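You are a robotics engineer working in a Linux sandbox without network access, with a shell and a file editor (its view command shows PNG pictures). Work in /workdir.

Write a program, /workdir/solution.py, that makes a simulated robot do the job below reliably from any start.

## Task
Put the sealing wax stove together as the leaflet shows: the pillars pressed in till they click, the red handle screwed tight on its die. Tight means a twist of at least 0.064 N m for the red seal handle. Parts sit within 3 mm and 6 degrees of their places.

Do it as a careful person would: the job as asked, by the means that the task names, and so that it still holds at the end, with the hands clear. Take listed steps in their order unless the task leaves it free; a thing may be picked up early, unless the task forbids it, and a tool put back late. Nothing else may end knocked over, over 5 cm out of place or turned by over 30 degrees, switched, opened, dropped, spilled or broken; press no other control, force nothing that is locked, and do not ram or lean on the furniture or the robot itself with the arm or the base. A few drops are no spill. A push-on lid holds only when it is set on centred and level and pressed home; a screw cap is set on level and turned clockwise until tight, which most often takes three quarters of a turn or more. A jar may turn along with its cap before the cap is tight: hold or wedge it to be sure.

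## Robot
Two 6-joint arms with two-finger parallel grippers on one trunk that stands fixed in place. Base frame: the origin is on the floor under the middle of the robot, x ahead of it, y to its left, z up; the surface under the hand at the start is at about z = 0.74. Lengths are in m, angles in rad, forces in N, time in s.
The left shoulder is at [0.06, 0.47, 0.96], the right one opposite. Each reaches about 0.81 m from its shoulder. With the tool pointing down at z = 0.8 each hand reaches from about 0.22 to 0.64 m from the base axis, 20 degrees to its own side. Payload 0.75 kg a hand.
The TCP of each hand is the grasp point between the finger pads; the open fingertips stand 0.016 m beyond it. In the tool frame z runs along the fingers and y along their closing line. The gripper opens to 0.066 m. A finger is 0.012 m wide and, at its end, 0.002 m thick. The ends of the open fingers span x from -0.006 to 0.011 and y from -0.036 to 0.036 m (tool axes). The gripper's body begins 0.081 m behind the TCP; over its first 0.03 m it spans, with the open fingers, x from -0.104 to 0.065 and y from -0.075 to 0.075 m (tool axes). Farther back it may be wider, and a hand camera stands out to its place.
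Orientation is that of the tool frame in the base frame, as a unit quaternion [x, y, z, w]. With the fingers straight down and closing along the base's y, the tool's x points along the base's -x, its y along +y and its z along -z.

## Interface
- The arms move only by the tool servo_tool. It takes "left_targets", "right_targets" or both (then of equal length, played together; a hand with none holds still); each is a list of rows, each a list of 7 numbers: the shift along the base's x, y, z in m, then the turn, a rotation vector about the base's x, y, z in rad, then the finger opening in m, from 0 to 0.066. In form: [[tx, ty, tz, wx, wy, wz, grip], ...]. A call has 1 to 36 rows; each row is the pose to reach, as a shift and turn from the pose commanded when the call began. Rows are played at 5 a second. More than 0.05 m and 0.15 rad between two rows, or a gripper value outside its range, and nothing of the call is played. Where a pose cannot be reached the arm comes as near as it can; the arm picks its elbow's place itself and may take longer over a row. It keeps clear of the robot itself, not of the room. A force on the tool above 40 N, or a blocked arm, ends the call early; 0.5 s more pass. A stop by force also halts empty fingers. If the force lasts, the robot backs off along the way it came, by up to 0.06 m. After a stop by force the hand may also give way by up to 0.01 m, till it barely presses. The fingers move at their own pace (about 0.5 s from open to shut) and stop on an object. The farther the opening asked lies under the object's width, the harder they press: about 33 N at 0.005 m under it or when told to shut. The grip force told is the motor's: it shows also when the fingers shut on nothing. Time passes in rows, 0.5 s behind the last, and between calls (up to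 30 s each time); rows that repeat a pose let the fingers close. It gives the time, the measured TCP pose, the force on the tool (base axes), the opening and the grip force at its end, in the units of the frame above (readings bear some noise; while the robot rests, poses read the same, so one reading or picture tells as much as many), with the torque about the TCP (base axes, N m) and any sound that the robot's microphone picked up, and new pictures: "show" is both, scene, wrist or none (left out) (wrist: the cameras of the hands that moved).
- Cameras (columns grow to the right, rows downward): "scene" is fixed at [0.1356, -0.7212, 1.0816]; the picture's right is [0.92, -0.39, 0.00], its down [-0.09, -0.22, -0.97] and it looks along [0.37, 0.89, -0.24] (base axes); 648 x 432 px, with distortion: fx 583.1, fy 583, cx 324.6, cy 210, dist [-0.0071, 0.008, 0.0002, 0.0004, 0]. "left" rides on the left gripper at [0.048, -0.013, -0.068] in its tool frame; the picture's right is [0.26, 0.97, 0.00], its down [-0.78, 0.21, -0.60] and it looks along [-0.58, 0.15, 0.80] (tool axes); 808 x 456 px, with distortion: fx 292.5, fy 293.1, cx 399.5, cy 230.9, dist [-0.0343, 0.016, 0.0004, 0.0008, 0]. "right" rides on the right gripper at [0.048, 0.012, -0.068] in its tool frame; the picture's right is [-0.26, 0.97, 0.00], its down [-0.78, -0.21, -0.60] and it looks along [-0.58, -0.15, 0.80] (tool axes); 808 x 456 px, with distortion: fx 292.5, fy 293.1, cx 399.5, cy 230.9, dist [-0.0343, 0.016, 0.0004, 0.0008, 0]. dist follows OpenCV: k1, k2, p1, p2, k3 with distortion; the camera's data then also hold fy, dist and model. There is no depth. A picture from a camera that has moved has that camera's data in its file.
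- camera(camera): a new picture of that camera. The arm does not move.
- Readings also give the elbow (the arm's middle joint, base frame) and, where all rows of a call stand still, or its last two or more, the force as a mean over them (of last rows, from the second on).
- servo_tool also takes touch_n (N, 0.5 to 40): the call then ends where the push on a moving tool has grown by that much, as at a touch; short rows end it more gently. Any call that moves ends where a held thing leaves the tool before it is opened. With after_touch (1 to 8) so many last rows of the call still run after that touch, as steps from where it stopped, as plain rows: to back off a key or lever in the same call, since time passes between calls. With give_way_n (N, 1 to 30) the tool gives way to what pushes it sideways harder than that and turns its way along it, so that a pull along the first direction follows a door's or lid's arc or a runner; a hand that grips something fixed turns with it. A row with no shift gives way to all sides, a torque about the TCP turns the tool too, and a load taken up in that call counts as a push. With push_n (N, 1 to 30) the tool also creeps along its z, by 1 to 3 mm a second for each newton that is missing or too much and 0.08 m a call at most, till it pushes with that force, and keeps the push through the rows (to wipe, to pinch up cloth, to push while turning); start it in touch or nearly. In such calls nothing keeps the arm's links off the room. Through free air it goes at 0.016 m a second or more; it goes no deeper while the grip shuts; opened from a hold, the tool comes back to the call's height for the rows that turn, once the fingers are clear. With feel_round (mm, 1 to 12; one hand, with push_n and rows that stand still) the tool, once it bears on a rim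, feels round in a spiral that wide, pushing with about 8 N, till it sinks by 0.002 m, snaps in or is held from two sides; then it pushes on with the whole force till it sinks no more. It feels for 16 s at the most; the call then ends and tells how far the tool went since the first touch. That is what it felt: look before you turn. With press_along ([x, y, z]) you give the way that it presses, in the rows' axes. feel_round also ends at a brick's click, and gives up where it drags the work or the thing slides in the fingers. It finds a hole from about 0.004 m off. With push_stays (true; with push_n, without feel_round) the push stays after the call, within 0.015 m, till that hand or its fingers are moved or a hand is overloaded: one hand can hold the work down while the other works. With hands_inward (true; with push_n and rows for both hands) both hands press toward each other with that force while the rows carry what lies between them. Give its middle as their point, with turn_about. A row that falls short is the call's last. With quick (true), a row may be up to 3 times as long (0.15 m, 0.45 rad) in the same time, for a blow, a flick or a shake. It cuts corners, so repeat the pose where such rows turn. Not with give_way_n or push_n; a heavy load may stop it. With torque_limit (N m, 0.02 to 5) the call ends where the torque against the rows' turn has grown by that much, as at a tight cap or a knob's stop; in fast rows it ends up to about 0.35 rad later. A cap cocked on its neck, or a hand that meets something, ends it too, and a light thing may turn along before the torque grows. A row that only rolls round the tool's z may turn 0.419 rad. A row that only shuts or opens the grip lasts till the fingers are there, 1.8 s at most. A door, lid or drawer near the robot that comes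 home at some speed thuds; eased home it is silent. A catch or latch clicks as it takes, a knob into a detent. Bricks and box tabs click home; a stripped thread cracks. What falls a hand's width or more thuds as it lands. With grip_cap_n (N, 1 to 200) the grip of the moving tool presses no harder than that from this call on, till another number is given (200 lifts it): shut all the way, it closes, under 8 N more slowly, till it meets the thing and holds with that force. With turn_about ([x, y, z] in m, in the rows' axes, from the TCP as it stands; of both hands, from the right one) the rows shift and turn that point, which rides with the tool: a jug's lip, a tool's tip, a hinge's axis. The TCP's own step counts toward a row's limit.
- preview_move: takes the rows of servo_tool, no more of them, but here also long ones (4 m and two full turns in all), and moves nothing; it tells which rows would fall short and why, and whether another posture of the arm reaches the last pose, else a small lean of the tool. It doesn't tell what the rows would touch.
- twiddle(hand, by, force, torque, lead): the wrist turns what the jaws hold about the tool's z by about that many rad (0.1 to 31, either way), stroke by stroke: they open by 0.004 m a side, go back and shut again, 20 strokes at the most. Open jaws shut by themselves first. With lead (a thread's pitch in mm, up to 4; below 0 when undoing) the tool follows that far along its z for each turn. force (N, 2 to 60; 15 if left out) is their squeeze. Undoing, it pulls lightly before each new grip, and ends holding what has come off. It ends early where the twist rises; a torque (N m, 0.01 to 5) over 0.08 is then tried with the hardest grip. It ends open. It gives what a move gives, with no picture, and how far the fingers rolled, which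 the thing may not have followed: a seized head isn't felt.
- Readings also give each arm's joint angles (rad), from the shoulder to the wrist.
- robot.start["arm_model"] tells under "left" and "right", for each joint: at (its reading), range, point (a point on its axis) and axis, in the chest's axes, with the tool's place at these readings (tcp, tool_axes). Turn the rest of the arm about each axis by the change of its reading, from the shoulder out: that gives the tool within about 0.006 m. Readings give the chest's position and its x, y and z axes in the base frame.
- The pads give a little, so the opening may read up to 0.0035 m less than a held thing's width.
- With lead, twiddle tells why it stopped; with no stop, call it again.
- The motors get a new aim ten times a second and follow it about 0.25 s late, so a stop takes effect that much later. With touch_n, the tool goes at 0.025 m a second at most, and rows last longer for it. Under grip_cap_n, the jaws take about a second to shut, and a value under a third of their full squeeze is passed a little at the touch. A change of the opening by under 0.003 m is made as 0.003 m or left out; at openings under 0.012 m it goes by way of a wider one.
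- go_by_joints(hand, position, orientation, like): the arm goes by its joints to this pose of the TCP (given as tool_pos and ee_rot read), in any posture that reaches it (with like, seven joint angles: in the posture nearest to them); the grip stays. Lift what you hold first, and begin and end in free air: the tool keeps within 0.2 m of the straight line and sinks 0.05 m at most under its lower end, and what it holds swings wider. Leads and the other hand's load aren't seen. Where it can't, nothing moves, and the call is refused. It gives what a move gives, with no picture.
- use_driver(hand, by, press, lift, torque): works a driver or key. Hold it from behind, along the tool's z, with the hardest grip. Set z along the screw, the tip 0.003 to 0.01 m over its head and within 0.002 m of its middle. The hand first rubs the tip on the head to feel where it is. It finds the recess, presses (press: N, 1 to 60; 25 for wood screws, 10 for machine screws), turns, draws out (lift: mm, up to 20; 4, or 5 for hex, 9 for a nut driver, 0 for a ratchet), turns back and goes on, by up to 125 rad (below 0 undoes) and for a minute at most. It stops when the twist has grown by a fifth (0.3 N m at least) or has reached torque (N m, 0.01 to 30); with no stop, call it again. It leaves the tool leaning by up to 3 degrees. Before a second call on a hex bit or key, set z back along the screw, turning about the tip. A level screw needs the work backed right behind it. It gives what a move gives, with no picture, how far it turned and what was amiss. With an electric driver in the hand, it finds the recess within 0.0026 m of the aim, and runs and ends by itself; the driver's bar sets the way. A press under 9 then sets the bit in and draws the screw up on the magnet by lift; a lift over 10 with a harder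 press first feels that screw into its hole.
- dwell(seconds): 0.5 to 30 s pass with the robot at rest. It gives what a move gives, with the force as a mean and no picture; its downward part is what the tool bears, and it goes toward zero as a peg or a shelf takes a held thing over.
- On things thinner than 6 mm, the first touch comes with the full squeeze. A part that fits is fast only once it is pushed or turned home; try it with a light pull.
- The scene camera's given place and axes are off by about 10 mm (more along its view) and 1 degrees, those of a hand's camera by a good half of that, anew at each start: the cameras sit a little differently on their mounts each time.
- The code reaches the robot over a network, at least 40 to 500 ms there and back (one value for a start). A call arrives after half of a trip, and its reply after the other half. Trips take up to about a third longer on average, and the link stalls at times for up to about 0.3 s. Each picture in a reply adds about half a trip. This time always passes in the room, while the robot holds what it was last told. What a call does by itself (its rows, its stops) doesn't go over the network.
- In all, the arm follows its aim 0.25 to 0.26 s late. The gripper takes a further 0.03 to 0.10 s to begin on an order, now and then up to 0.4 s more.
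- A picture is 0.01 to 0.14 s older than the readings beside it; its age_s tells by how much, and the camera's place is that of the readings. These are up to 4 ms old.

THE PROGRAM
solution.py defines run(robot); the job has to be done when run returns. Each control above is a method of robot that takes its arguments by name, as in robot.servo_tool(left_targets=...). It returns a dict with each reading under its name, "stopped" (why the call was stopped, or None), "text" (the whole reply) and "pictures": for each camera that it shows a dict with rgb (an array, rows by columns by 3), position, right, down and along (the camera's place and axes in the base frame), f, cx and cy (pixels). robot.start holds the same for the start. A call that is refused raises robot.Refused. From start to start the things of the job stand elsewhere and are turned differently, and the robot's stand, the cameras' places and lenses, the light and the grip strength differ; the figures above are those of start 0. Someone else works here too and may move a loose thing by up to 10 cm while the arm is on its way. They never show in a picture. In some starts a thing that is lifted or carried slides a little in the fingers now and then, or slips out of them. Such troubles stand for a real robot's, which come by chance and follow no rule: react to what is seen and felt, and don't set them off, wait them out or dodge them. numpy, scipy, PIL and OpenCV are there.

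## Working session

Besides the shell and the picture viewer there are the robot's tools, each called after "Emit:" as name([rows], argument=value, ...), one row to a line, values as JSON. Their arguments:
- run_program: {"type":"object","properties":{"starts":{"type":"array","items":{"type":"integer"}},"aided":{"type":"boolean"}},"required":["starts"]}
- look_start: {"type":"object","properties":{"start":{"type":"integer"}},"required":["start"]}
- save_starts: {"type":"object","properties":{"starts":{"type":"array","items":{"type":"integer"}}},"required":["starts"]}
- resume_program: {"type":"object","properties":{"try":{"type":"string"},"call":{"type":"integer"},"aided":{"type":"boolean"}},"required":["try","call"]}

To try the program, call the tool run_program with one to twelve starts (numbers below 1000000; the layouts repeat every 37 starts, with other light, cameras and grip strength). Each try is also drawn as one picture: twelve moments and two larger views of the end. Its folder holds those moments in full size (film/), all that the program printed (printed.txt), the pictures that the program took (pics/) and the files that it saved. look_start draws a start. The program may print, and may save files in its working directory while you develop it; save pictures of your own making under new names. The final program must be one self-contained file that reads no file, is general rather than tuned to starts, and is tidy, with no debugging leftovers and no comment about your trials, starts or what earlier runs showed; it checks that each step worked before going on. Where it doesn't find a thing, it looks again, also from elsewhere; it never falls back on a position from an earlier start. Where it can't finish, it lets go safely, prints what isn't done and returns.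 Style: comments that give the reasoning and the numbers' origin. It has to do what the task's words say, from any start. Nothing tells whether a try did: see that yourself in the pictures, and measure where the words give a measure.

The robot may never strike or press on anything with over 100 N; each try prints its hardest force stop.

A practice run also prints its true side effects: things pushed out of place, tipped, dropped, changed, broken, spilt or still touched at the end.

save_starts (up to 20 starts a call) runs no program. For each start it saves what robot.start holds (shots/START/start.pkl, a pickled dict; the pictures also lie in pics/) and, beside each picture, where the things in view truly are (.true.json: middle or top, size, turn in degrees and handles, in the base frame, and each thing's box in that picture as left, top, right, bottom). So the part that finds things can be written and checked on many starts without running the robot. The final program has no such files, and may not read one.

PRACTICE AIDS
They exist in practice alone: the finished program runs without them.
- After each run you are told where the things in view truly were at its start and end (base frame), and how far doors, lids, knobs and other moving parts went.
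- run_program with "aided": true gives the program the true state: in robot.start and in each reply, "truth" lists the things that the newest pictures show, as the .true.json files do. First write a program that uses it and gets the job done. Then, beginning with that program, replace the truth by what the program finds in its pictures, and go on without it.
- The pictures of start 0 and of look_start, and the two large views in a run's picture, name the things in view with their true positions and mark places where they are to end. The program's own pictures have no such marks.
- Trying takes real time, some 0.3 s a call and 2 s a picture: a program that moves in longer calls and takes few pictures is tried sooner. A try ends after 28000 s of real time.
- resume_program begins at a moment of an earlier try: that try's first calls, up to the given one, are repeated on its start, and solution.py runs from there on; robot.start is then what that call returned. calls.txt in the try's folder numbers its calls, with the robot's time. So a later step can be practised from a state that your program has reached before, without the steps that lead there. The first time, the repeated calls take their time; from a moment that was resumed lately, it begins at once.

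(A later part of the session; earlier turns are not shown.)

```bash
cd /workdir/dev; cat m_arm.py m_scene.py
```

```text
from m_kin import *
# ------------------------------------------------------------ moving one hand

OPEN = 0.066
ROWS_A_CALL = 36
STIFFNESS = np.array([43, 265, 227, 10, 37, 10])  # N m per rad, of each joint


class Play:
    """How far each joint rests from its command: sag, and friction either way.

    lag = sag * lever + bias - way * (friction + loaded * |lever|), where way is
    the sign of the joint's last movement.  The four figures per joint start from
    measured means (mrad) and are learnt from every free move.
    """

    MEAN = np.array([[0, 0, 1.5, 0], [27, 0, 4, 14], [9, 0, 3, 6],
                     [4, 0, 3, 0], [4, 0, 4, 0], [0, 0, 3, 0]]) * 1e-3
    SIGMA = np.array([[0, 1, 1, 0], [8, 4, 3, 5], [5, 3, 3, 3],
                      [4, 2, 2, 1], [4, 2, 2, 1], [0, 2, 2, 0]]) * 1e-3
    SCATTER = 3e-3

    def __init__(self, chain):
        self.chain, self.figures = chain, self.MEAN.copy()
        self.cov = np.array([np.diag(s ** 2) for s in self.SIGMA])

    def terms(self, q, way):
        lever = self.chain.levers(q)
        return np.c_[lever, np.ones(6), -way, -way * np.abs(lever)]

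    def lag(self, q, way):
        return (self.terms(q, way) * self.figures).sum(1)

    def learn(self, q, way, lag):
        for j, h in enumerate(self.terms(q, way)):
            miss = lag[j] - h @ self.figures[j]
            if abs(way[j]) == 1 and abs(miss) < 0.03:
                gain = self.cov[j] @ h / (h @ self.cov[j] @ h + self.SCATTER ** 2)
                self.figures[j] += gain * miss
                self.cov[j] += np.diag(self.SIGMA[j] ** 2) * 0.01 - np.outer(gain, h @ self.cov[j])


def between(A, B, shift, turn):
    """Poses from A (left out) to B in steps of at most this shift and turn."""
    d = change(A, B)
    n = max(1, int(np.ceil(max(norm(d[:3]) / shift, norm(d[3:]) / turn))))
    return [nudged(A, d * k / n) for k in range(1, n + 1)]


class Hand:
    """One arm with its gripper and camera.  T is where the tool truly is."""

    def __init__(self, robot, name):
        self.robot, self.name = robot, name
        start = robot.start
        self.chain = Chain(start["arm_model"][name], np.array(start["chest position"]))
        self.held, self.hold, self.grip, self.heard = None, None, OPEN, ""
        self.take_in(start)
        self.error, self.play = PoseError(self.chain, self.q), Play(self.chain)
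        self.command, self.in_step = self.read, False
        self.mount = inv(self.read) @ View(start["pictures"][name]).told

    def take_in(self, reply):
        self.reply = reply
        R = Rotation.from_quat(reply[self.name + "_ee_rot"]).as_matrix()
        self.read = pose(reply[self.name + "_tool_pos"], R)
        angles = np.delete(reply[self.name + "_joint angles"], 2) * self.chain.signs
        self.q = self.chain.inverse(self.read, angles)
        self.opening = reply[self.name + "_grip_width"]
        self.heard += reply.get("heard", "") + " "

    @property
    def T(self):
        return nudged(self.read, self.error.at(self.q))

    def joints_for(self, T, like):
        """The joint readings at which the tool truly lies at T."""
        q = self.chain.inverse(T, like)
        for _ in range(2):
            q = self.chain.inverse(nudged(T, -self.error.at(q)), q)
        return q

    def send(self, commands, grip=None, **options):
        """Play these commanded poses, in as many calls as it takes; tells what stopped them."""
        self.grip = self.grip if grip is None else float(np.clip(grip, 0, OPEN))
        queue = list(commands)
        while queue:
            # A row may be 0.05 m and 0.15 rad long; a rotation vector folds over at half a turn.
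            rows = [np.zeros(6)]
            while queue and len(rows) <= ROWS_A_CALL and norm(rows[-1][3:]) < 2.6:
                step = change(self.command, queue[0]) - rows[-1]
                parts = np.ceil(max(norm(step[:3]) / 0.0495, norm(step[3:]) / 0.149, 1))
                rows.append(rows[-1] + step / parts)
                if parts == 1:
                    queue.pop(0)
            targets = [row.tolist() + [self.grip] for row in rows[1:]]
            self.take_in(self.robot.servo_tool(**{self.name + "_targets": targets}, **options))
            if self.reply["stopped"] or "out of reach" in self.reply["text"]:
                # The robot then takes the measured pose for its command.
                self.command, self.in_step = self.read, False
                return self.reply["stopped"] or "out of reach"
            self.command = nudged(self.command, rows[-1])
        return None

    def squeeze(self, opening, force=200):
        """Move the fingers alone; such a row lasts till they are there."""
        self.send([self.command], grip=opening, grip_cap_n=force)

    def commanded(self, q, way, push=(0, 0, 0)):
        """The pose to command for the joints to read q while the tool pushes with this force."""
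        torque = self.chain.jacobian(q)[:3].T @ push
        return self.chain.forward(q - self.play.lag(q, way) + torque / STIFFNESS)

    def follow(self, path, settle=True, push=(0, 0, 0), free=True, **options):
        """Play joint angles, leading each joint by its sag and friction."""
        start, way, commands = self.q, np.zeros(6), []
        for before, q in zip([start] + path, path):
            way = np.clip(way + (q - before) / 0.002, -1, 1)
            commands.append(self.commanded(q, way, push))
        if not settle:
            return self.send(commands, **options)
        # A joint left at the edge of its friction creeps on, so the lead is taken back on arrival.
        stopped = self.send(commands + commands[-1:] * 2 + [self.commanded(path[-1], np.zeros(6))], **options)
        if free and self.in_step:
            moved = (np.abs(self.q - start) > 0.01) * way
            self.play.learn(self.q, moved, self.q - self.chain.inverse(commands[-1], self.q))
        return stopped

    def line(self, waypoints, step):
        """Joint angles that take the tool straight through these true poses."""
        path, here, q = [], self.T, self.q
        for goal in waypoints:
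            for T in between(here, goal, step, 4 * step):
                q = self.joints_for(T, q)
                path.append(q)
            here = goal
        return path

    def move(self, *waypoints, step=0.03, **options):
        return self.follow(self.line(waypoints, step), **options)

    def swing(self, stops, **options):
        """Go through free air from one set of joint angles to the next, at a brisk pace."""
        path = []
        for a, b in zip([self.q] + stops, stops):
            poses = [self.chain.forward(q) for q in np.linspace(a, b, 5)]
            pace = max(max(norm(d[:3]) / 0.044, norm(d[3:]) / 0.125) for d in map(change, poses, poses[1:]))
            path += list(np.linspace(a, b, 2 + int(max(4 * pace, np.abs(b - a).max() / 0.15)))[1:])
        stopped = self.follow(path, **options)
        if not stopped and not self.in_step:
            self.fix_command()
        return stopped

    def fix_command(self):
        """Rows count from the command, which isn't told; going by the joints sets it outright."""
        C = self.command
        try:
            self.take_in(self.robot.go_by_joints(
                hand=self.name, position=C[:3, 3].tolist(), like=np.insert(self.q * self.chain.signs, 2, 0).tolist(),
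                orientation=Rotation.from_matrix(C[:3, :3]).as_quat().tolist()))
            self.in_step = not self.reply["stopped"]
        except self.robot.Refused:
            pass

    def strain(self, T):
        """How awkward each of these true tool poses is to work at."""
        return self.chain.strain(self.chain.inverse(T @ inv(self.T) @ self.read))

    def centred(self, point):
        """The tool's pose, moved along its closing line till this point is midway between the pads."""
        T = self.T
        return shifted(T, T[:3, 1] * (T[:3, 1] @ (point - T[:3, 3])))

    def heading(self, p):
        return np.arctan2(*(p - self.chain.shoulder)[1::-1])

    def viewpoints(self, p, distance, aside=0.0):
        """Tool poses from which the camera sees this point above the fingertips, and their costs."""
        sight = self.mount[:3, 3] + distance * self.mount[:3, :3] @ unit([0, -0.3, 1])
        leans = np.arange(-15, 60, 5) * DEG
        poses = np.array([pose(p - R @ sight, R) for R in leaning(self.heading(p), leans, aside)])
        return poses, self.strain(poses) + (leans / 0.7) ** 2

    def calibrate(self):
        """Find how the camera sits on the hand; tells whether the fingers showed well enough."""
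        view = View(self.robot.camera(camera=self.name)["pictures"][self.name])
        mount, share = find_mount(view, inv(self.read) @ view.told, self.opening)
        self.mount = mount
        return share > 0.7

    def picture(self):
        view = View(self.robot.camera(camera=self.name)["pictures"][self.name])
        view.T, view.hidden = self.T @ self.mount, finger_mask(view, self.mount, self.opening)
        return view

    def locate(self, view, landmarks, blockers, guess=None):
        """Correct the hand's pose by the landmarks in its newest picture; tells whether they showed."""
        cov, pivot = self.error.advance(self.q), self.T[:3, 3]
        view.T = self.T @ self.mount

        def sample(v):
            return visible_edges(v, landmarks, blockers)

        prior, starts = view.T, [view.T if guess is None else guess]
        fit = best_fit([view], sample, view, starts, cov, (8, 4, 2), pivot)
        # A true fit meets 80 to 95 % of the edges; with fewer it may have caught on the wrong ones.
        if fit.share < 0.8:
            starts, view.T = [view.T], prior
            starts += likely_poses([view], sample, view, 2 * cov, pivot, 3) + likely_poses([view], sample, view, cov, pivot, 1.5)
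            fit = best_fit([view], sample, view, starts, cov, (6, 3, 2), pivot)
        view.fit = fit
        found = fit.share > 0.5 and fit.count > 20
        if found:
            self.error.correct(change(self.read, view.T @ inv(self.mount)), fit.info)
        view.T = self.T @ self.mount
        return found
from m_plan import *
# ------------------------------------------------------- where everything is

SEARCH_MARGIN = 200  # mm round the felt: parts lie up to 100 mm off it, and may be moved as far again


def refit(body, views, blockers, cov, tries=0, reaches=(10, 5, 3, 2), pivot=None):
    """Fit a body to these views, with cov for how far off it may be; `tries` random starts widen the search."""
    def sample(view):
        return visible_edges(view, [body], blockers, 3)

    pivot = body.middle if pivot is None else pivot
    starts = [body.T] + (likely_poses(views, sample, body, cov, pivot, 2.5, tries) if tries else [])
    return best_fit(views, sample, body, starts, cov, reaches, pivot)


def stands_out(view, part):
    """The share of the part's outline that is filled with odd colours, less that of a ring 3 to 7 mm round it."""
    uv = view.project(apply(part.T, part.kind.points))
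    lo, hi = (np.clip(a, 0, (view.width - 1, view.height - 1)).astype(int) // 2 for a in (uv.min(0) - 20, uv.max(0) + 20))
    at = np.stack(np.meshgrid(np.arange(lo[0], hi[0] + 1), np.arange(lo[1], hi[1] + 1)), -1).reshape(-1, 2)
    at = at[view.shows(2 * at)]
    X, odd = view.eye + view.rays(2 * at), view.odd[at[:, 1], at[:, 0]]
    inside, near, far = (part.blocks(view.eye, X, grow * MM) for grow in (0, 3, 7))
    return odd[inside].sum() / max(inside.sum(), 1) - odd[far & ~near].sum() / max((far & ~near).sum(), 1)


class Scene:
    """The board, the base and the parts, all in the robot's base frame."""

    def __init__(self, work):
        self.work, self.floor = work, work[2, 3] - 2 * MM
        self.fixed = fixtures()
        for body in self.fixed:
            body.T = work
        self.rack = next(body for body in self.fixed if body.name == "rack")
        self.ground = Body("ground", [Box((-900, 900), (-900, 900), (-99, TABLE)), Box(*FELT, (-99, 0))], work)
        self.deck = Body("deck", [Box(*DECK)])
        self.base = Body("base", base_shape(), work)
        self.leaflet = None
        kind = kinds()

        def at(x, y, z, turn=0.0):
            return pose(np.multiply((x, y, z), MM), turn_z(turn))

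        sx, sy = STOVE
        self.tea_light = Part(kind["tea light"], at(sx, sy, 9))
        self.pillars = [Part(kind["pillar"], at(sx + x, sy + y, BASE_TOP - 8), work @ at(*slot, 3))
                        for (x, y), slot in zip(CORNERS, RACK_SLOTS)]
        self.hob = Part(kind["hob"], at(sx, sy, 62), work @ at(*HOB_RAILS, 12))
        self.spoon = Part(kind["spoon"], at(sx, sy, 58, -np.pi / 2))
        self.die = Part(kind["die"], at(*POCKET, 8))
        self.handle = Part(kind["handle"], at(*POCKET, 8 + 17.7))
        self.parts = [self.tea_light, *self.pillars, self.hob, self.spoon, self.die, self.handle]

    def things(self, but=None):
        """All that stands on the ground, as far as its place is known."""
        bodies = self.fixed[1:] + [self.base, self.leaflet] + [p for p in self.parts if p.known]
        return [b for b in bodies if b is not None and b is not but]

    def obstacles(self, but=None):
        return [self.ground, self.deck] + self.things(but)

    def free_spots(self, part):
        """Level poses on the felt, 5 cm from its rim and 8 cm apart, as far from other things as may be."""
        (x0, x1), (y0, y1) = FELT
        X = np.array([(x, y, 0) for x in range(x0 + 50, x1 - 49, 15) for y in range(y0 + 50, y1 - 49, 15)]) * MM
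        gaps, spots = room(apply(self.work, X), self.things(part)), []
        for k in np.argsort(-gaps, kind="stable"):
            if gaps[k] > 0.03 and all(norm(X[k] - spot) > 0.08 for spot in spots):
                spots.append(X[k])
        return [self.work @ pose(spot) for spot in spots]

    def level(self, T):
        """The pose on the felt with the place and heading of T."""
        T = inv(self.work) @ T
        return self.work @ pose((*T[:2, 3], 0), turn_z(np.arctan2(T[1, 0], T[0, 0])))

    def off_felt(self, X):
        """How far (mm) these points lie outside the felt's outline; below 0 inside."""
        x, y, _ = np.moveaxis(apply(inv(self.work), X) / MM, -1, 0)
        return np.max([FELT[0][0] - x, x - FELT[0][1], FELT[1][0] - y, y - FELT[1][1]], axis=0)

    def tops(self):
        """The base's slab and the rack: wide enough for a part to come to lie on."""
        return [Body(body.name, body.bulk[:1], body.T) for body in (self.base, self.rack)]

    def patches(self, view):
        """Patches of pixels, by colour, that belong neither to the ground nor to a thing whose place is known."""
        uv = np.stack(np.meshgrid(np.arange(0, view.width, 2), np.arange(0, view.height, 2)), -1)
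        green, blue, bright = (picture[::2, ::2] for picture in tints(view))
        X = view.on_level(uv, self.floor)
        off = self.off_felt(X)
        odd = seen = view.shows(uv) & (bright > 40) & (off < SEARCH_MARGIN)
        # Each ground with where it surely shows and where it may.
        grounds = [(off < -10, off < 10), ((off > 10) & (off < 100), off > -10)]
        grounds += [[top.blocks(view.eye, X.reshape(-1, 3), grow * MM).reshape(off.shape) for grow in (-3, 2)]
                    for top in self.tops()]
        for k, (surely, maybe) in enumerate(grounds):
            for in_front, _ in grounds[max(k + 1, 2):]:
                surely = surely & ~in_front
            if (seen & surely).any():
                # Shadows shift the tints by up to 0.1 and 0.2; an overexposed red tells nothing.
                dg, db = (tint - np.median(tint[seen & surely]) for tint in (green, blue))
                clipped = np.clip(dg, 0, None) * (bright > 245)
                odd = odd & ~(maybe & (np.hypot((dg - clipped) / 0.13, (db - clipped) / 0.22) < 1))
        for body in self.things():
            rest = Body(body.name, body.bulk[body in (self.base, self.rack):], body.T)
            odd[odd] = ~rest.blocks(view.eye, X[odd], 2 * MM)
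        view.odd, view.field, found = odd, edge_field(view, 2), {}
        for colour, mask in (("odd", odd), ("red", odd & (green < -0.5))):
            count, label = cv2.connectedComponents(cv2.morphologyEx(mask.astype(np.uint8), cv2.MORPH_OPEN, np.ones((3, 3))))
            # Parts cover from 3 to 35 square cm.
            patches = [uv[label == k] for k in range(1, count)]
            found[colour] = [p for p in patches if 1e-4 < 4 * view.pixel_area(X[p[:, 1] // 2, p[:, 0] // 2]).sum() < 6e-3]
        return found

    def settle(self, part, eye):
        """One picture hardly tells how far off a part is: slide it along the sight line till it rests."""
        sight = part.middle - eye
        for _ in range(3):
            gap = room(apply(part.T, part.kind.points), [self.ground] + self.things(part)).min()
            part.T = shifted(part.T, sight * np.clip(gap, -0.01, 0.01) / abs(sight[2]))

    def match(self, view, part, patch):
        """Lay the part on a patch of pixels every way it can rest; gives the best pose and its quality, 0 to 2."""
        kind, fits = part.kind, []
        under = view.on_level(patch.mean(0, keepdims=True), self.floor)
        level = self.work[2, 3] + max([TABLE * MM * (self.off_felt(under)[0] > 0)] + [
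            top.bulk[0].hi[2] for top in self.tops() if top.blocks(view.eye, under)[0]])
        for rest in kind.rests:
            arm = np.linalg.norm((apply(rest, kind.points) - apply(rest, kind.key))[:, :2], axis=1).max()
            keys, tries = view.on_level(patch[::1 + len(patch) // 150], level + apply(rest, kind.key)[2]), []
            # Headings are tried so close that no end of it moves by over 7 mm between them.
            for R in turn_z(np.linspace(0, 2 * np.pi, int(2 * np.pi * arm / (7 * MM)), endpoint=False)) @ rest[:3, :3]:
                part.T = pose(keys.mean(0) - R @ kind.key, R)
                X, T = part.edges(view.eye, 3 * MM)
                shown = ~part.blocks(view.eye, X)
                scores = field_scores(view, view.field, X[shown] + (keys - keys.mean(0))[:, None], T[shown]) / shown.sum()
                tries.append((scores.max(), pose(keys[scores.argmax()] - R @ kind.key, R)))
            unlikely = 0.3 * (rest is not kind.rests[0] and not part.handled)
            for _, part.T in sorted(tries, key=lambda t: -t[0])[:3]:
                for _ in range(2):
                    fit = refit(part, [view], self.things(part), spread((4, 4, 2), (10, 10, 8)), reaches=(5, 3, 2))
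                    self.settle(part, view.eye)
                doubts = sum(norm(part.middle - p) < 0.02 for p in part.not_at)
                fits.append((fit.share + stands_out(view, part) - unlikely - 0.25 * doubts, part.T))
        return max(fits, key=lambda f: f[0])

    def scan(self, view):
        """Seek the lost parts in a view, the surest match first; returns where a closer look may find one.

        Seen whole, a part scores 1.2 to 1.9; other things stay under 1.35 from afar and 1.1 from near.
        """
        lost = [part for part in self.parts if not part.known]
        view.matches = []
        if not lost:
            return []
        patches, before = self.patches(view), [part.T for part in lost]
        matches = [(*self.match(view, part, patch), part, patch) for part in lost for patch in patches[part.kind.colour]]
        hints = []
        for quality, T, part, patch in sorted(matches, key=lambda m: -m[0]):
            sights = view.eye + view.rays(patch)
            if part.known or any(p.known and p.blocks(view.eye, sights, 2 * MM).mean() > 0.5 for p in lost):
                continue
            part.T = T
            whole = view.shows(view.project(apply(T, part.kind.points))).mean() > 0.85
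            part.known = whole and quality > np.interp(norm(part.middle - view.eye), (0.22, 0.3, 0.42, 0.5), (1.15, 1.4, 1.4, 2))
            view.matches.append((part.name, quality, whole, part.known, part.middle))
            if quality > 0.8:
                hints.append((quality, part, part.middle))
        for part, T in zip(lost, before):
            part.T = part.T if part.known else T
        return hints

    def find_leaflet(self, views):
        """It stands behind the board, and its paper is bluer than the table but not green like the felt."""
        length, half, slope = LEAFLET
        sheet, seen = rot(-slope * EY), []
        for view in views:
            rays, tint = sampled(view, np.dstack(tints(view)), 8)
            green, blue, _ = tint.T
            paper = (green < 0.06) & (blue > np.median(blue[green < 0.06]) + 0.15)
            seen.append((view.eye, rays, np.where(paper, 1, -0.5)))
        guess, sigma = apply(self.work, np.multiply((170, 40, TABLE), MM)), np.array([0.04, 0.1, 8 * DEG])

        def score(d):
            R, total = turn_z(d[:, 2]) @ sheet, -((d / sigma) ** 2).sum(1)
            for eye, rays, worth in seen:
                e, r = (eye - guess - d * (1, 1, 0))[:, None] @ R, rays @ R
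                x, y = (e[..., k] - e[..., 2] * r[..., k] / np.minimum(r[..., 2], -1e-3) for k in (0, 1))
                total += ((x > 0) & (x < length * MM) & (np.abs(y) < half * MM)) @ worth
            return total

        d = evolve(score, sigma, count=400)
        leaflet = Body("leaflet", leaflet_shape(), pose(guess + d * (1, 1, 0), turn_z(d[2])))
        fit = refit(leaflet, views, self.things(), spread((5, 8, 0.1), (0.01, 0.01, 1.5)))
        leaflet.debug = fit, score(d[None])[0]
        self.leaflet = leaflet

    def follow_base(self, view, far=False):
        """Refit the base, which may have been nudged or, if `far`, moved; tells whether it showed."""
        base, before = self.base, self.base.T
        stages = [(0, 3, 1), (1500, 10, 4)] + [(20000, 50, 15)] * far
        for tries, shift, turn in stages:
            base.T = self.level(before)
            fit = refit(base, [view], self.things(base), spread((shift, shift, 1.5), (0.4, 0.4, turn)), tries)
            view.base_fit = fit
            if fit.count >= 60 and fit.share > 0.55:
                for part in self.parts:
                    if part.seated:
                        part.T = base.T @ inv(before) @ part.T
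                return True
            if fit.count < 60 and not far:
                break
        base.T = before
        return False

    def miss(self, part):
        """The part's offset from its seat, in the base's frame, and how far it is tilted or turned from it."""
        T = inv(self.base.T) @ part.T
        seat = self.seat_like(part)
        round_part = len(part.kind.turns) > 8
        foot = inv(seat) @ part.seat[:, 3]
        turn = angle(T[:3, 2], seat[:3, 2]) if round_part else norm(rotvec(T @ inv(seat)))
        return (T @ foot - part.seat[:, 3])[:3], turn

    def seat_like(self, part):
        """The part's seat in the base's frame, in the one of its like turns that is nearest to how it now lies."""
        seats = part.seat @ part.kind.turns
        return seats[(seats[:, :3, :3] * (inv(self.base.T) @ part.T)[:3, :3]).sum((1, 2)).argmax()]
```

Emit:
run_program(starts=[2,5], aided=true)

```text
start 2: the program ran to its end; ended at 791 s after 491 calls; force stops 0; side effects: none; picture: runs/015_start2/film.png
truly, at the start (base frame, m): tea light middle [0.334, 0.283, 0.757], turned -111.0 degrees; copper hob plate middle [0.365, 0.14, 0.761], turned -90.0 degrees; wax melting spoon middle [0.387, -0.244, 0.754], turned 64.0 degrees; square brass seal die middle [0.474, -0.199, 0.76], turned -25.0 degrees; brass pillar middle [0.425, 0.24, 0.78], turned 90.0 degrees; brass pillar middle [0.425, 0.3, 0.78], turned 90.0 degrees; brass pillar middle [0.495, 0.24, 0.78], turned 90.0 degrees; brass pillar middle [0.495, 0.3, 0.78], turned 90.0 degrees; red seal handle middle [0.387, -0.019, 0.759], turned 67.0 degrees; wax project board middle [0.455, 0.05, 0.75], turned -90.0 degrees; walnut stove base middle [0.505, 0.03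, 0.784], turned -90.0 degrees
truly, at the end (base frame, m): copper hob plate middle [0.505, 0.084, 0.812], turned -89.0 degrees; wax melting spoon middle [0.505, 0.039, 0.814], turned -90.0 degrees; square brass seal die middle [0.465, -0.213, 0.759], turned 120.0 degrees; brass pillar middle [0.526, 0.105, 0.787], turned 76.0 degrees; brass pillar middle [0.484, 0.104, 0.787], turned 73.0 degrees; brass pillar middle [0.526, 0.063, 0.787], turned 72.0 degrees; brass pillar middle [0.484, 0.062, 0.787], turned 76.0 degrees; red seal handle middle [0.428, -0.234, 0.76], turned 111.0 degrees; wax project board middle [0.455, 0.051, 0.75], turned -90.0 degrees
Trying again: the spoon doesn't sit in its place
Trying again: the handle didn't go into its place
Trying again: the handle didn't go into its place
Trying again: the handle didn't go into its place
Trying again: the handle didn't go into its place
Trying again: the handle didn't go into its place
Trying again: the handle didn't go into its place
Not done: handle.

start 5: the program ran to its end; ended at 537 s after 311 calls; force stops 0; side effects: none; picture: runs/015_start5/film.png
truly, at the start (base frame, m): tea light middle [0.301, 0.262, 0.757], turned -123.0 degrees; copper hob plate middle [0.365, 0.14, 0.761], turned -90.0 degrees; wax melting spoon middle [0.335, -0.137, 0.754], turned -40.0 degrees; square brass seal die middle [0.393, -0.042, 0.76], turned 50.0 degrees; brass pillar middle [0.425, 0.24, 0.78], turned 90.0 degrees; brass pillar middle [0.425, 0.3, 0.78], turned 90.0 degrees; brass pillar middle [0.495, 0.24, 0.78], turned 90.0 degrees; brass pillar middle [0.495, 0.3, 0.78], turned 90.0 degrees; red seal handle middle [0.602, -0.126, 0.759], turned 149.0 degrees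; wax project board middle [0.455, 0.05, 0.75], turned -90.0 degrees; walnut stove base middle [0.505, 0.03, 0.784], turned -90.0 degrees
truly, at the end (base frame, m): tea light middle [0.505, 0.081, 0.765], turned -133.0 degrees; copper hob plate middle [0.504, 0.081, 0.812], turned -90.0 degrees; wax melting spoon middle [0.505, 0.036, 0.814], turned -90.0 degrees; square brass seal die middle [0.479, -0.039, 0.768], turned -3.0 degrees; brass pillar middle [0.525, 0.102, 0.787], turned 90.0 degrees; brass pillar middle [0.483, 0.102, 0.787], turned 74.0 degrees; brass pillar middle [0.525, 0.06, 0.787], turned 64.0 degrees; brass pillar middle [0.483, 0.06, 0.787], turned 61.0 degrees; red seal handle middle [0.479, -0.039, 0.807], turned -178.0 degrees; wax project board middle [0.455, 0.05, 0.75], turned -90.0 degrees
The stove is assembled.
```

```bash
cd /workdir/runs/015_start2; grep -n -E "STEP|TROUBLE|PLAN|!!|---|END" log.txt | cut -c1-150 | head -70
```

```text
9:11 --- STEP tea light t 20.1
10:11 PLAN tea light left 0.3 direct lean 10 side 3 spare 9
41:32 --- STEP pillar t 54.1
42:32 PLAN pillar left 0.0 direct lean 20 side 0 spare 9
72:56    !! snap None 
75:59 --- STEP pillar t 89.0
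76:59 PLAN pillar left 0.0 direct lean 15 side 0 spare 9
108:83    !! snap None 
111:86 --- STEP pillar t 123.3
112:86 PLAN pillar left 0.0 direct lean 15 side 0 spare 9
141:110    !! snap None 
144:113 --- STEP pillar t 157.6
145:113 PLAN pillar left 0.0 direct lean 10 side 0 spare 9
184:145    !! snap None 
187:148 --- STEP hob t 202.3
188:148 PLAN hob left 0.1 direct lean 15 side 0 spare 5
216:167 --- STEP spoon t 231.9
217:167 PLAN spoon right 1.1 direct lean 35 side -3 spare 9
264:201 TROUBLE the spoon doesn't sit in its place
265:201 --- recover
269:204 --- STEP spoon t 304.8
270:204 PLAN spoon left 0.9 direct lean 31 side -6 spare 9
306:229 --- STEP die t 339.9
307:229 PLAN die right 0.5 direct lean 15 side 0 spare 9
335:248 --- STEP handle t 368.9
336:248 PLAN handle right 2.1 direct lean 45 side 1 spare 9
380:278 TROUBLE the handle didn't go into its place
381:278 --- recover
394:287 --- STEP handle t 429.9
399:289 PLAN handle right 2.6 direct lean 40 side -7 spare 9
447:321 TROUBLE the handle didn't go into its place
448:321 --- recover
461:330 --- STEP handle t 508.6
462:330 PLAN handle right 1.8 direct lean 35 side -0 spare 9
506:360 TROUBLE the handle didn't go into its place
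507:360 --- recover
520:369 --- STEP handle t 584.2
521:369 PLAN handle right 1.8 direct lean 35 side 0 spare 9
565:399 TROUBLE the handle didn't go into its place
566:399 --- recover
579:408 --- STEP handle t 650.1
580:408 PLAN handle right 1.8 direct lean 35 side -0 spare 9
627:440 TROUBLE the handle didn't go into its place
628:440 --- recover
641:449 --- STEP handle t 718.5
642:449 PLAN handle right 1.6 direct lean 30 side -0 spare 9
686:479 TROUBLE the handle didn't go into its place
687:479 --- recover
700:489 --- finish
703:491 END real 1785
```

View /workdir/runs/015_start2/film.png

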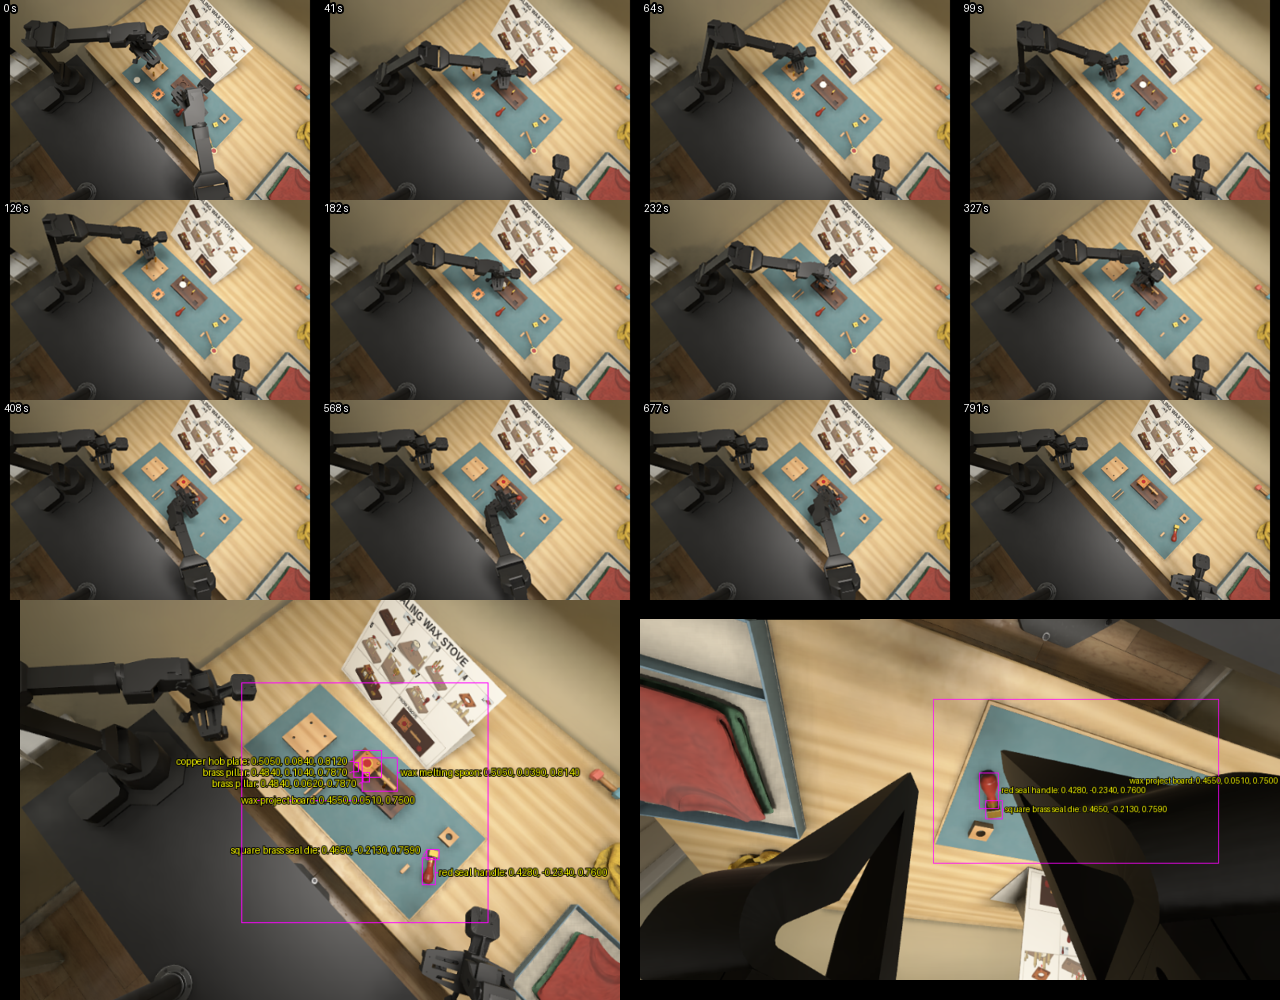

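```bash
cd /workdir/runs/015_start2; sed -n '216,305p' log.txt | cut -c1-175 | grep -v "^[0-9]* look" | sed 's/ q \[.*//' 
```

```text
167 --- STEP spoon t 231.9
167 PLAN spoon right 1.1 direct lean 35 side -3 spare 9
168 move l t236 off [-1.4  0.1  1.7  0.3 -0.1  0.1] F [0.6, -1.5, -0.6] g66.1
169 move r t242 off [ 1.2 -0.2 -1.5  0.   0.1 -0.1] F [12.8, 11.4, -2.3] g28.9
170    sight spoon True 368/0.58 moved [ 1.8  3.4  2.7 -0.   1.1 -0.4] at [-116. -271.   10.] t6 true [-118. -274.    7.] t6 y64.0
171 move r t244 off [ 0.9  0.3  1.   0.3 -0.2 -0.1] F [4.4, 3.7, -2.7] g28.9
172    sight spoon True 459/0.44 moved [ 0.8  1.5 -0.9  1.8 -0.5 -0.3] at [-115. -270.   10.] t4 true [-118. -274.    7.] t6 y64.0
173 move r t247 off [-0.4  0.8  0.4  0.2  0.  -0.1] F [2.3, 1.6, -1.0] g28.9
174    sight spoon True 503/0.49 moved [-1.  -1.6 -0.4 -1.3  0.7  0.4] at [-116. -272.    9.] t5 true [-118. -274.    7.] t6 y64.0
175 move r t249 off [-0.2 -0.8  0.9  0.2 -0.1 -0.4] F [3.5, 3.7, -1.7] g28.9
176    sight spoon True 500/0.47 moved [-1.  -1.6 -0.7  0.2  0.2  0.1] at [-117. -273.    8.] t5 true [-118. -274.    7.] t6 y64.0
177 move r t252 off [-1.  -1.2 -0.6 -0.1  0.2 -0. ] F [-1.8, -0.6, -2.3] g28.9
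178 grip r t253 off [ 0.   0.3  0.2 -0.1 -0.1  0. ] F [-4.6, -4.1, 0.5] g10.3
179 move r t255 off [-1.4 -0.6  0.8 -0.2  0.1 -0.3] F [12.8, 11.0, -6.8] g10.3
180    held 228/0.57 slid [ 1.1  1.1 -3.8 -0.4  1.9  1.2] miss [-138.4 -362.2  -14.5] 152.7 true [-120. -275.   48.] t8 y64.0
182 move r t266 off [-2.1 -0.4  0.8 -0.2  0.1  0.2] F [2.7, 2.9, -1.6] g10.3
183    held 233/0.52 slid [-0.1 -0.1  0.7  0.4 -0.1 -0.8] miss [-1.1  0.  32.7] 1.3 true [-1. 11. 99.] t4 y-88.0
184 move r t269 off [-1.9 -1.5 -1.2 -0.4  0.3  0.3] F [-3.3, -3.1, -1.7] g10.3
185    held 229/0.46 slid [-0.1 -0.1 -1.  -2.7 -0.3  3.4] miss [-2.6 -1.7 12.8] 4.6 true [-3.  9. 78.] t5 y-89.0
186 move r t274 off [ 0.5  0.   3.4  0.4  0.3 -0.6] F [2.4, 1.2, 0.2] g10.3
187    held 240/0.41 slid [-0.3  0.3  0.4 -1.3 -1.3  0.4] miss [-0.2  0.2  7.6] 2.0 true [-0. 11. 72.] t4 y-89.0
188 move r t278 off [ 2.2 -1.2  3.4  0.2 -0.3 -0.2] F [-8.7, -7.3, 1.5] g9.9
189    held 180/0.64 slid [ 3.2 -0.6  0.3 -0.3  7.2  1.5] miss [ 5.1 -5.3 -0.5] 7.0 true [ 2.  9. 72.] t10 y-89.0
190 move r t284 off [ 0.6 -0.3  0.3  0.2 -0.1 -0.2] F [-2.1, -1.4, 0.6] g9.9
191    held 186/0.55 slid [-0.2 -0.1  0.  -0.7 -1.1  0.8] miss [-2.5  3.4  4.7] 1.5 true [-4. 16. 73.] t12 y-86.0
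192 move r t287 off [ 0.8 -1.3 -0.6 -0.1  0.2 -0.1] F [-2.8, -0.8, -0.4] g9.9
193    held 193/0.53 slid [ 0.  -0.1  0.6 -0.3 -0.6  0.3] miss [-0.8  0.5  3. ] 0.9 true [-3. 13. 72.] t12 y-86.0
194 move r t290 off [ 1.1 -0.9  0.9  0.1 -0.2 -0.3] F [-4.4, -3.7, -0.8] g9.9
195 grip r t292 off [-0.2 -0.1  0.1 -0.1  0.1 -0.1] F [-5.8, -4.9, -0.3] g20.9
196 move r t294 off [ 0.  -0.1  0.6  0.1 -0.1 -0.1] F [12.4, 12.6, -4.8] g20.9
197    sight spoon False 355/0.39 moved [0. 0. 0. 0. 0. 0.] at [-1.  7. 69.] t0 miss [-0.1 -0.1  0.2] 0.1 true [-3.  8. 69.] t17 y-90.0
198 move r t298 off [-1.8  0.4 -0.2 -0.1 -0.1 -0.2] F [-3.4, -2.1, -4.3] g20.9
199 move l t301 off [ 0.3 -0.8  0.9 -0.   0.  -0. ] F [0.3, -0.6, -0.7] g66.1
201    sight spoon True 364/0.61 moved [-1.5  1.3  3.1  2.3 15.7 -0.3] at [-2.  8. 69.] t16 miss [-3.8  1.7  2.7] 15.9 true [-3.  8. 69.] t17 y-90.0
201 TROUBLE the spoon doesn't sit in its place
201 --- recover
202 grip l t304 off [ 0.1 -0.   0.1 -0.   0.  -0. ] F [0.5, -0.7, -1.7] g66.1
203 move l t305 off [-0.6  0.9 -0.  -0.   0.  -0. ] F [1.9, -1.6, -5.9] g66.1
204 --- STEP spoon t 304.8
204 PLAN spoon left 0.9 direct lean 31 side -6 spare 9
205 move l t308 off [ 2.3  1.6  0.5  0.2 -0.3  0.4] F [7.1, -4.1, -1.2] g28.9
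206    sight spoon True 253/0.57 moved [-0.7 -0.5 -0.2 -0.2  6.  -0.7] at [-3.  7. 69.] t22 miss [-4.8  1.4  2.3] 21.9 true [-3.  8. 69.] t17 y-90.0
207 move l t310 off [-1.  -1.1  3.4 -0.2 -0.  -0.1] F [-1.7, 1.2, 0.2] g28.9
208    sight spoon True 367/0.51 moved [-1.6  0.4  0.6 -0.3  3.1  0.8] at [-3.  8. 70.] t25 miss [-6.6  2.   2.9] 24.9 true [-3.  8. 69.] t17 y-90.0
209 move l t313 off [-0.5  0.  -4.6  0.   0.4 -0. ] F [19.3, -14.0, -3.0] g28.9
210    sight spoon True 420/0.40 moved [-0.6  0.5 -0.3 -2.3  4.3  0.7] at [-3.  8. 71.] t29 miss [-7.6  1.2  1.4] 29.6 true [-3.  8. 69.] t17 y-90.0
211 move l t315 off [-0.4  1.6 -3.1  0.3  0.2  0.3] F [-3.0, 2.7, -2.8] g28.9
212    sight spoon True 424/0.48 moved [-0.1 -0.6 -0.8 -0.4 -1.9  0.5] at [-3.  8. 71.] t27 miss [-7.7  1.6  1.8] 27.2 true [-3.  8. 69.] t17 y-90.0
213 move l t318 off [-0.8 -0.4  2.8 -0.2 -0.3 -0.2] F [-0.4, 0.6, -1.1] g28.9
214 grip l t319 off [ 0.3 -0.1 -2.1 -0.1  0.3  0.4] F [20.9, -13.8, -0.8] g10.6
215 move l t320 off [-0.9  0.5 -1.4 -0.1  0.2 -0. ] F [3.8, -2.7, -6.9] g10.6
216    held 316/0.39 slid [ 0.  0. -0.  0.  0.  0.] miss [-9.2  1.8 41.5] 27.4 true [ -4.   9. 108.] t18 y-91.0
217 move l t324 off [ 0.8  2.1 -2.3  0.2  0.1  0.2] F [4.8, -3.4, -2.6] g10.6
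218    held 313/0.50 slid [ 0.5  0.1  0.4 -8.3  4.3  5.2] miss [ 3.1  3.8 34.3] 10.8 true [ 1.  9. 98.] t11 y-89.0
219 move l t327 off [ 0.5  1.8  2.6  0.  -0.2  0.2] F [-9.8, 8.4, -1.2] g10.6
220    held 315/0.49 slid [-0.  -0.   0.2 -1.1 -0.1  0.5] miss [ 0.9  1.8 15.3] 1.3 true [-0.  8. 83.] t0 y-90.0
221 move l t331 off [-0.1  0.3  1.7  0.1  0.2 -0.1] F [-8.0, 7.0, -1.6] g10.6
222    held 318/0.46 slid [-0.2  0.1  1.7 -1.5 -0.7  0.7] miss [ 0.  -0.8  3.1] 1.6 true [-1.  6. 73.] t1 y-90.0
223 move l t334 off [-0.6  0.9  1.1 -0.1  0.1 -0.1] F [0.5, 0.4, -0.9] g10.6
224 grip l t335 off [ 0.1 -0.1  0.2 -0.1 -0.   0.2] F [-0.5, -0.2, -1.4] g21.7
225 move l t336 off [ 2.8  2.3 -0.2 -0.1 -0.2 -0. ] F [16.5, -11.1, -4.2] g21.7
226    sight spoon True 295/0.46 moved [-0.4  0.5 -2.  -1.2  5.1 -1.5] at [-2.  7. 68.] t5 miss [-0.6  0.6 -2.1] 5.5 true [-2.  8. 67.] t0 y-90.0
227 move l t340 off [-0.6 -0.5  0.   0.  -0.2 -0.4] F [1.7, -1.4, -0.9] g66.1
229    sight spoon True 334/0.67 moved [ 0.   0.6 -2.  -1.  -0.7 -0.3] at [-1.  7. 68.] t1 miss [ 0.   0.5 -2. ] 1.3 true [-2.  8. 67.] t0 y-90.0
```

```bash
cd /workdir/runs/015_start2; sed -n '325,393p' log.txt | cut -c1-175 | sed 's/ q \[.*//' 
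```

```text
242 move r t362 off [-0.7 -1.2 -1.9 -0.2  0.3  0.2] F [-5.6, -7.6, -2.5] g23.2
243 look 55/0.85 inn [ 0.   0.   0.   0.1  0.  -0.1] base 389/0.75 [0.  1.8 0.3 0.2]
243    held 174/0.63 slid [ 0.1  0.1 -0.2 -0.1 -0.2 -0.2] miss [-0.8 -1.3 13.5] 0.4 true [-26. -70.  34.] t1 y-89.0
244 move r t366 off [-0.2 -0.4 -1.8 -0.3  0.1  0.1] F [4.1, 5.6, -3.9] g23.2
245 look 34/0.81 inn [ 0.1 -0.1  0.1 -0.   0.  -0. ] base 367/0.71 [0.2 1.5 0.2 0.2]
245    held 120/0.56 slid [ 0.2  0.  -0.2 -0.  -0.2 -0.2] miss [-0.7 -0.2  4.1] 0.5 true [-25. -69.  25.] t1 y-89.0
246 grip r t368 off [-0.3 -0.5  0.2 -0.1  0.  -0. ] F [-0.2, -0.6, -3.4] g33.1
247 move r t369 off [-0.1 -0.4  0.6  0.3  0.3 -0.2] F [14.7, 17.8, -5.6] g33.1
248 look 61/0.89 inn [-0.  -0.1  0.  -0.  -0.  -0. ] base 440/0.76 [0.4 1.7 0.5 0.1]
248    sight die True 138/0.63 moved [-1.7 -0.2  1.8 -0.8  0.2 -0.1] at [-26. -69.  24.] t1 miss [-1.7 -0.6  1.5] 0.8 true [-26. -69.  21.] t0 y-90.0
248 --- STEP handle t 368.9
248 PLAN handle right 2.1 direct lean 45 side 1 spare 9
249 move r t372 off [-0.9  0.9 -0.5  0.3  0.1  0.2] F [0.7, -0.4, -2.2] g44.1
250 look 182/0.85 inn [-0.3 -1.  -1.  -0.2 -0.1  0.3] base 279/0.74 [-0.4  1.1 -0.8  0.3]
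250    sight handle True 152/0.73 moved [-0.8  1.3  0.8 -0.2  0.9 -1.3] at [-119.  -48.   14.] t81 true [-118.  -47.   12.] t82 y74.0
251 move r t374 off [-0.6 -0.5 -2.9 -0.1  0.   0. ] F [-1.0, -0.6, -2.9] g44.1
252 look 93/0.70 inn [ 0.  -0.2 -0.1  0.1  0.  -0. ] base 291/0.76 [-0.4  0.9 -0.8  0.4]
252    sight handle True 172/0.75 moved [-1.6  0.1  0.2 -0.  -0.6 -0.2] at [-121.  -48.   14.] t81 true [-118.  -47.   12.] t82 y74.0
253 move r t377 off [-0.  -0.9 -0.4 -0.   0.2 -0.1] F [-1.5, -6.1, -0.7] g44.1
254 look 32/0.62 inn [-0.   0.1  0.   0.   0.   0. ] base 305/0.68 [-0.1  0.8 -0.5  0.7]
254    sight handle True 148/0.72 moved [ 0.1  0.  -0.2 -0.  -0.2 -0.1] at [-120.  -48.   14.] t82 true [-118.  -47.   12.] t82 y74.0
255 grip r t379 off [ 0.7  0.8  0.9  0.1 -0.2  0. ] F [1.6, 2.0, -0.1] g26.2
256 move r t380 off [-0.5 -1.  -0.7 -0.3  0.4 -0.2] F [4.0, 9.3, -7.4] g26.2
257 look 75/0.64 inn [ 0.3 -0.   0.3  0.1 -0.1 -0. ] base 169/0.78 [-0.3  1.1 -0.9  0.3]
257    held 106/0.64 slid [-1.   0.3  0.3 -0.  -0.5 -0.2] miss [-61.4  21.2  23.6] 82.1 true [-118.  -49.   53.] t83 y74.0
259 move r t389 off [ 1.1  0.6  0.6  0.1  0.  -0. ] F [5.3, 9.0, -1.3] g26.2
260 look 221/0.95 inn [-0.4 -0.5  0.5 -0.5 -0.1 -0.2] base 224/0.84 [-0.7  1.2 -0.2  0.3]
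260    held 106/0.66 slid [ 0.4  0.1 -0.6  0.   0.2  0. ] miss [ 1.5 -0.9 34.8] 0.2 true [-23. -69.  92.] t1 y-172.0
261 move r t391 off [ 0.5 -1.1  1.9  0.1  0.1 -0.3] F [1.2, 1.1, -1.0] g26.2
262 look 201/0.96 inn [-0.2  0.1 -0.1 -0.1  0.   0. ] base 246/0.86 [-0.7  1.1 -0.2  0.3]
262    held 106/0.67 slid [-0.  -0.   0.1  0.   0.   0. ] miss [ 0.2 -0.7 15.8] 0.1 true [-24. -69.  73.] t1 y-172.0
263 move r t394 off [ 0.7  0.5  2.6 -0.1 -0.3  0.4] F [4.4, 8.8, 0.4] g26.2
264 look 187/0.95 inn [ 0.3 -0.3  0.3 -0.  -0.  -0.1] base 271/0.86 [-1.   1.3  0.1  0.4]
264    held 111/0.70 slid [-0.  -0.  -0.2  0.1 -1.   0.3] miss [0.5 0.4 7.3] 0.7 true [-24. -68.  64.] t1 y-172.0
265 move r t397 off [ 0.1 -0.5  2.5  0.  -0.1 -0.1] F [-5.2, -9.2, 0.5] g26.2
266 look 190/0.96 inn [-0.  -0.1 -0.1 -0.   0.1  0. ] base 297/0.84 [-0.4  1.2 -0.5  0.3]
266    held 111/0.70 slid [-0. -0.  0. -0.  0. -0.] miss [-0.5 -0.9  7.4] 0.1 true [-25. -69.  64.] t1 y-172.0
267 move r t400 off [-0.  -0.6  3.  -0.1 -0.1  0.1] F [3.0, 9.8, 1.6] g26.2
268 look 195/0.95 inn [ 0.2  0.2  0.1 -0.  -0.   0.1] base 281/0.87 [-0.9  1.1  0.   0.5]
268    held 112/0.70 slid [-0.   0.  -0.   0.  -0.1  0.1] miss [0.3 0.1 7.2] 0.3 true [-24. -68.  64.] t1 y-172.0
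269 move r t403 off [ 0.   0.   2.7  0.  -0.1 -0.1] F [5.2, 8.6, -0.3] g26.2
270 look 193/0.96 inn [ 0.1  0.1  0.1  0.  -0.   0. ] base 283/0.91 [-0.8  1.2 -0.   0.4]
270    held 112/0.71 slid [ 0. -0. -0.  0.  0.  0.] miss [0.  0.2 7.3] 0.2 true [-24. -68.  64.] t1 y-172.0
271 move r t406 off [ 0.5 -0.4  3.   0.1 -0.2 -0.2] F [-3.8, -7.5, -0.9] g26.2
272 look 193/0.96 inn [-0.2 -0.1 -0.1 -0.   0.1 -0. ] base 281/0.85 [-0.5  1.4 -0.1  0.4]
272    held 112/0.69 slid [-0. -0.  0.  0. -0.  0.] miss [-0.  -0.6  7.4] 0.1 true [-24. -69.  64.] t1 y-172.0
273 move r t408 off [ 0.8 -0.1  2.7 -0.2 -0.2  0.2] F [4.9, 9.7, -0.2] g26.2
274 look 195/0.96 inn [-0.1  0.  -0.1  0.1  0.  -0.1] base 277/0.85 [-0.5  1.2 -0.3  0.4]
274    held 114/0.68 slid [-0.  -0.   0.1 -0.  -0.3 -0. ] miss [0.4 0.5 7.3] 0.1 true [-24. -68.  64.] t1 y-172.0
275 move r t411 off [-0.1  0.5  4.   0.1  0.1 -0. ] F [-8.0, -14.0, 1.3] g26.2
276 look 196/0.95 inn [ 0.1 -0.1  0.  -0.  -0.  -0. ] base 274/0.85 [-0.6  1.3 -0.2  0.4]
276    held 114/0.70 slid [ 0. -0. -0.  0.  0.  0.] miss [-0.4  0.5  8.5] 0.1 true [-25. -68.  65.] t1 y-172.0
277 move r t414 off [ 0.6  0.4  2.6  0.2 -0.2 -0.1] F [3.8, 6.6, 0.6] g26.2
278 look 195/0.96 inn [-0.  -0.1 -0.  -0.   0.   0. ] base 279/0.90 [-0.5  1.3 -0.2  0.4]
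278    held 114/0.70 slid [ 0.  0. -0.  0.  0.  0.] miss [0.3 0.3 7.2] 0.2 true [-24. -68.  64.] t1 y-172.0
278 TROUBLE the handle didn't go into its place
278 --- recover
279 move r t416 off [-0.4 -0.8 -1.5 -0.1  0.3  0.1] F [1.4, 0.4, -8.3] g25.8
280 look 227/0.96 inn [-0.2  0.2  0.1 -0.  -0.   0. ] base 197/0.81 [-0.5  1.2 -0.2  0.4]
280    held 112/0.80 slid [ 0.1  0.  -0.1  0.   0.1  0.1] miss [-0.7 -0.2 45.8] 0.1 true [-25. -69. 102.] t1 y-172.0
281 move r t424 off [ 1.7 -1.   1.7  0.1 -0.   0. ] F [-1.2, 0.2, -1.4] g25.8
282 look 222/0.81 inn [ 0.4 -0.1  0.2 -0.  -0.3  0.1] base 106/0.88 [-0.9  1.4  0.1  0.4]
282    held 111/0.66 slid [-0.4 -0.   0.3 -0.   0.1 -0. ] miss [ -24.1 -180.     4.8] 84.0 true [ -75. -265.   33.] t85 y108.0
283 move r t427 off [ 1.5 -1.3  1.7  0.  -0.3 -0.2] F [-0.9, -0.5, 1.0] g25.8
284 grip r t428 off [-0.2  0.7  0.1  0.2  0.1  0.1] F [-2.2, -1.0, 0.3] g38.0
285 move r t430 off [ 2.9 -0.9  0.4  0.1 -0.4 -0.6] F [6.3, 3.3, -9.4] g38.0
286 look 224/0.81 inn [-0.2 -0.   0.1  0.  -0.   0. ] base 78/0.85 [-0.6  1.4 -0.2  0.4]
286    sight handle False 189/0.39 moved [-0. -0.  0.  0.  0.  0.] at [ -78. -266.   14.] t84 true [ -75. -267.   13.] t88 y111.0
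287 look 224/0.82 inn [-0.1 -0.   0.  -0.   0.  -0. ] base 77/0.84 [-0.4  1.5 -0.2  0.4]
```

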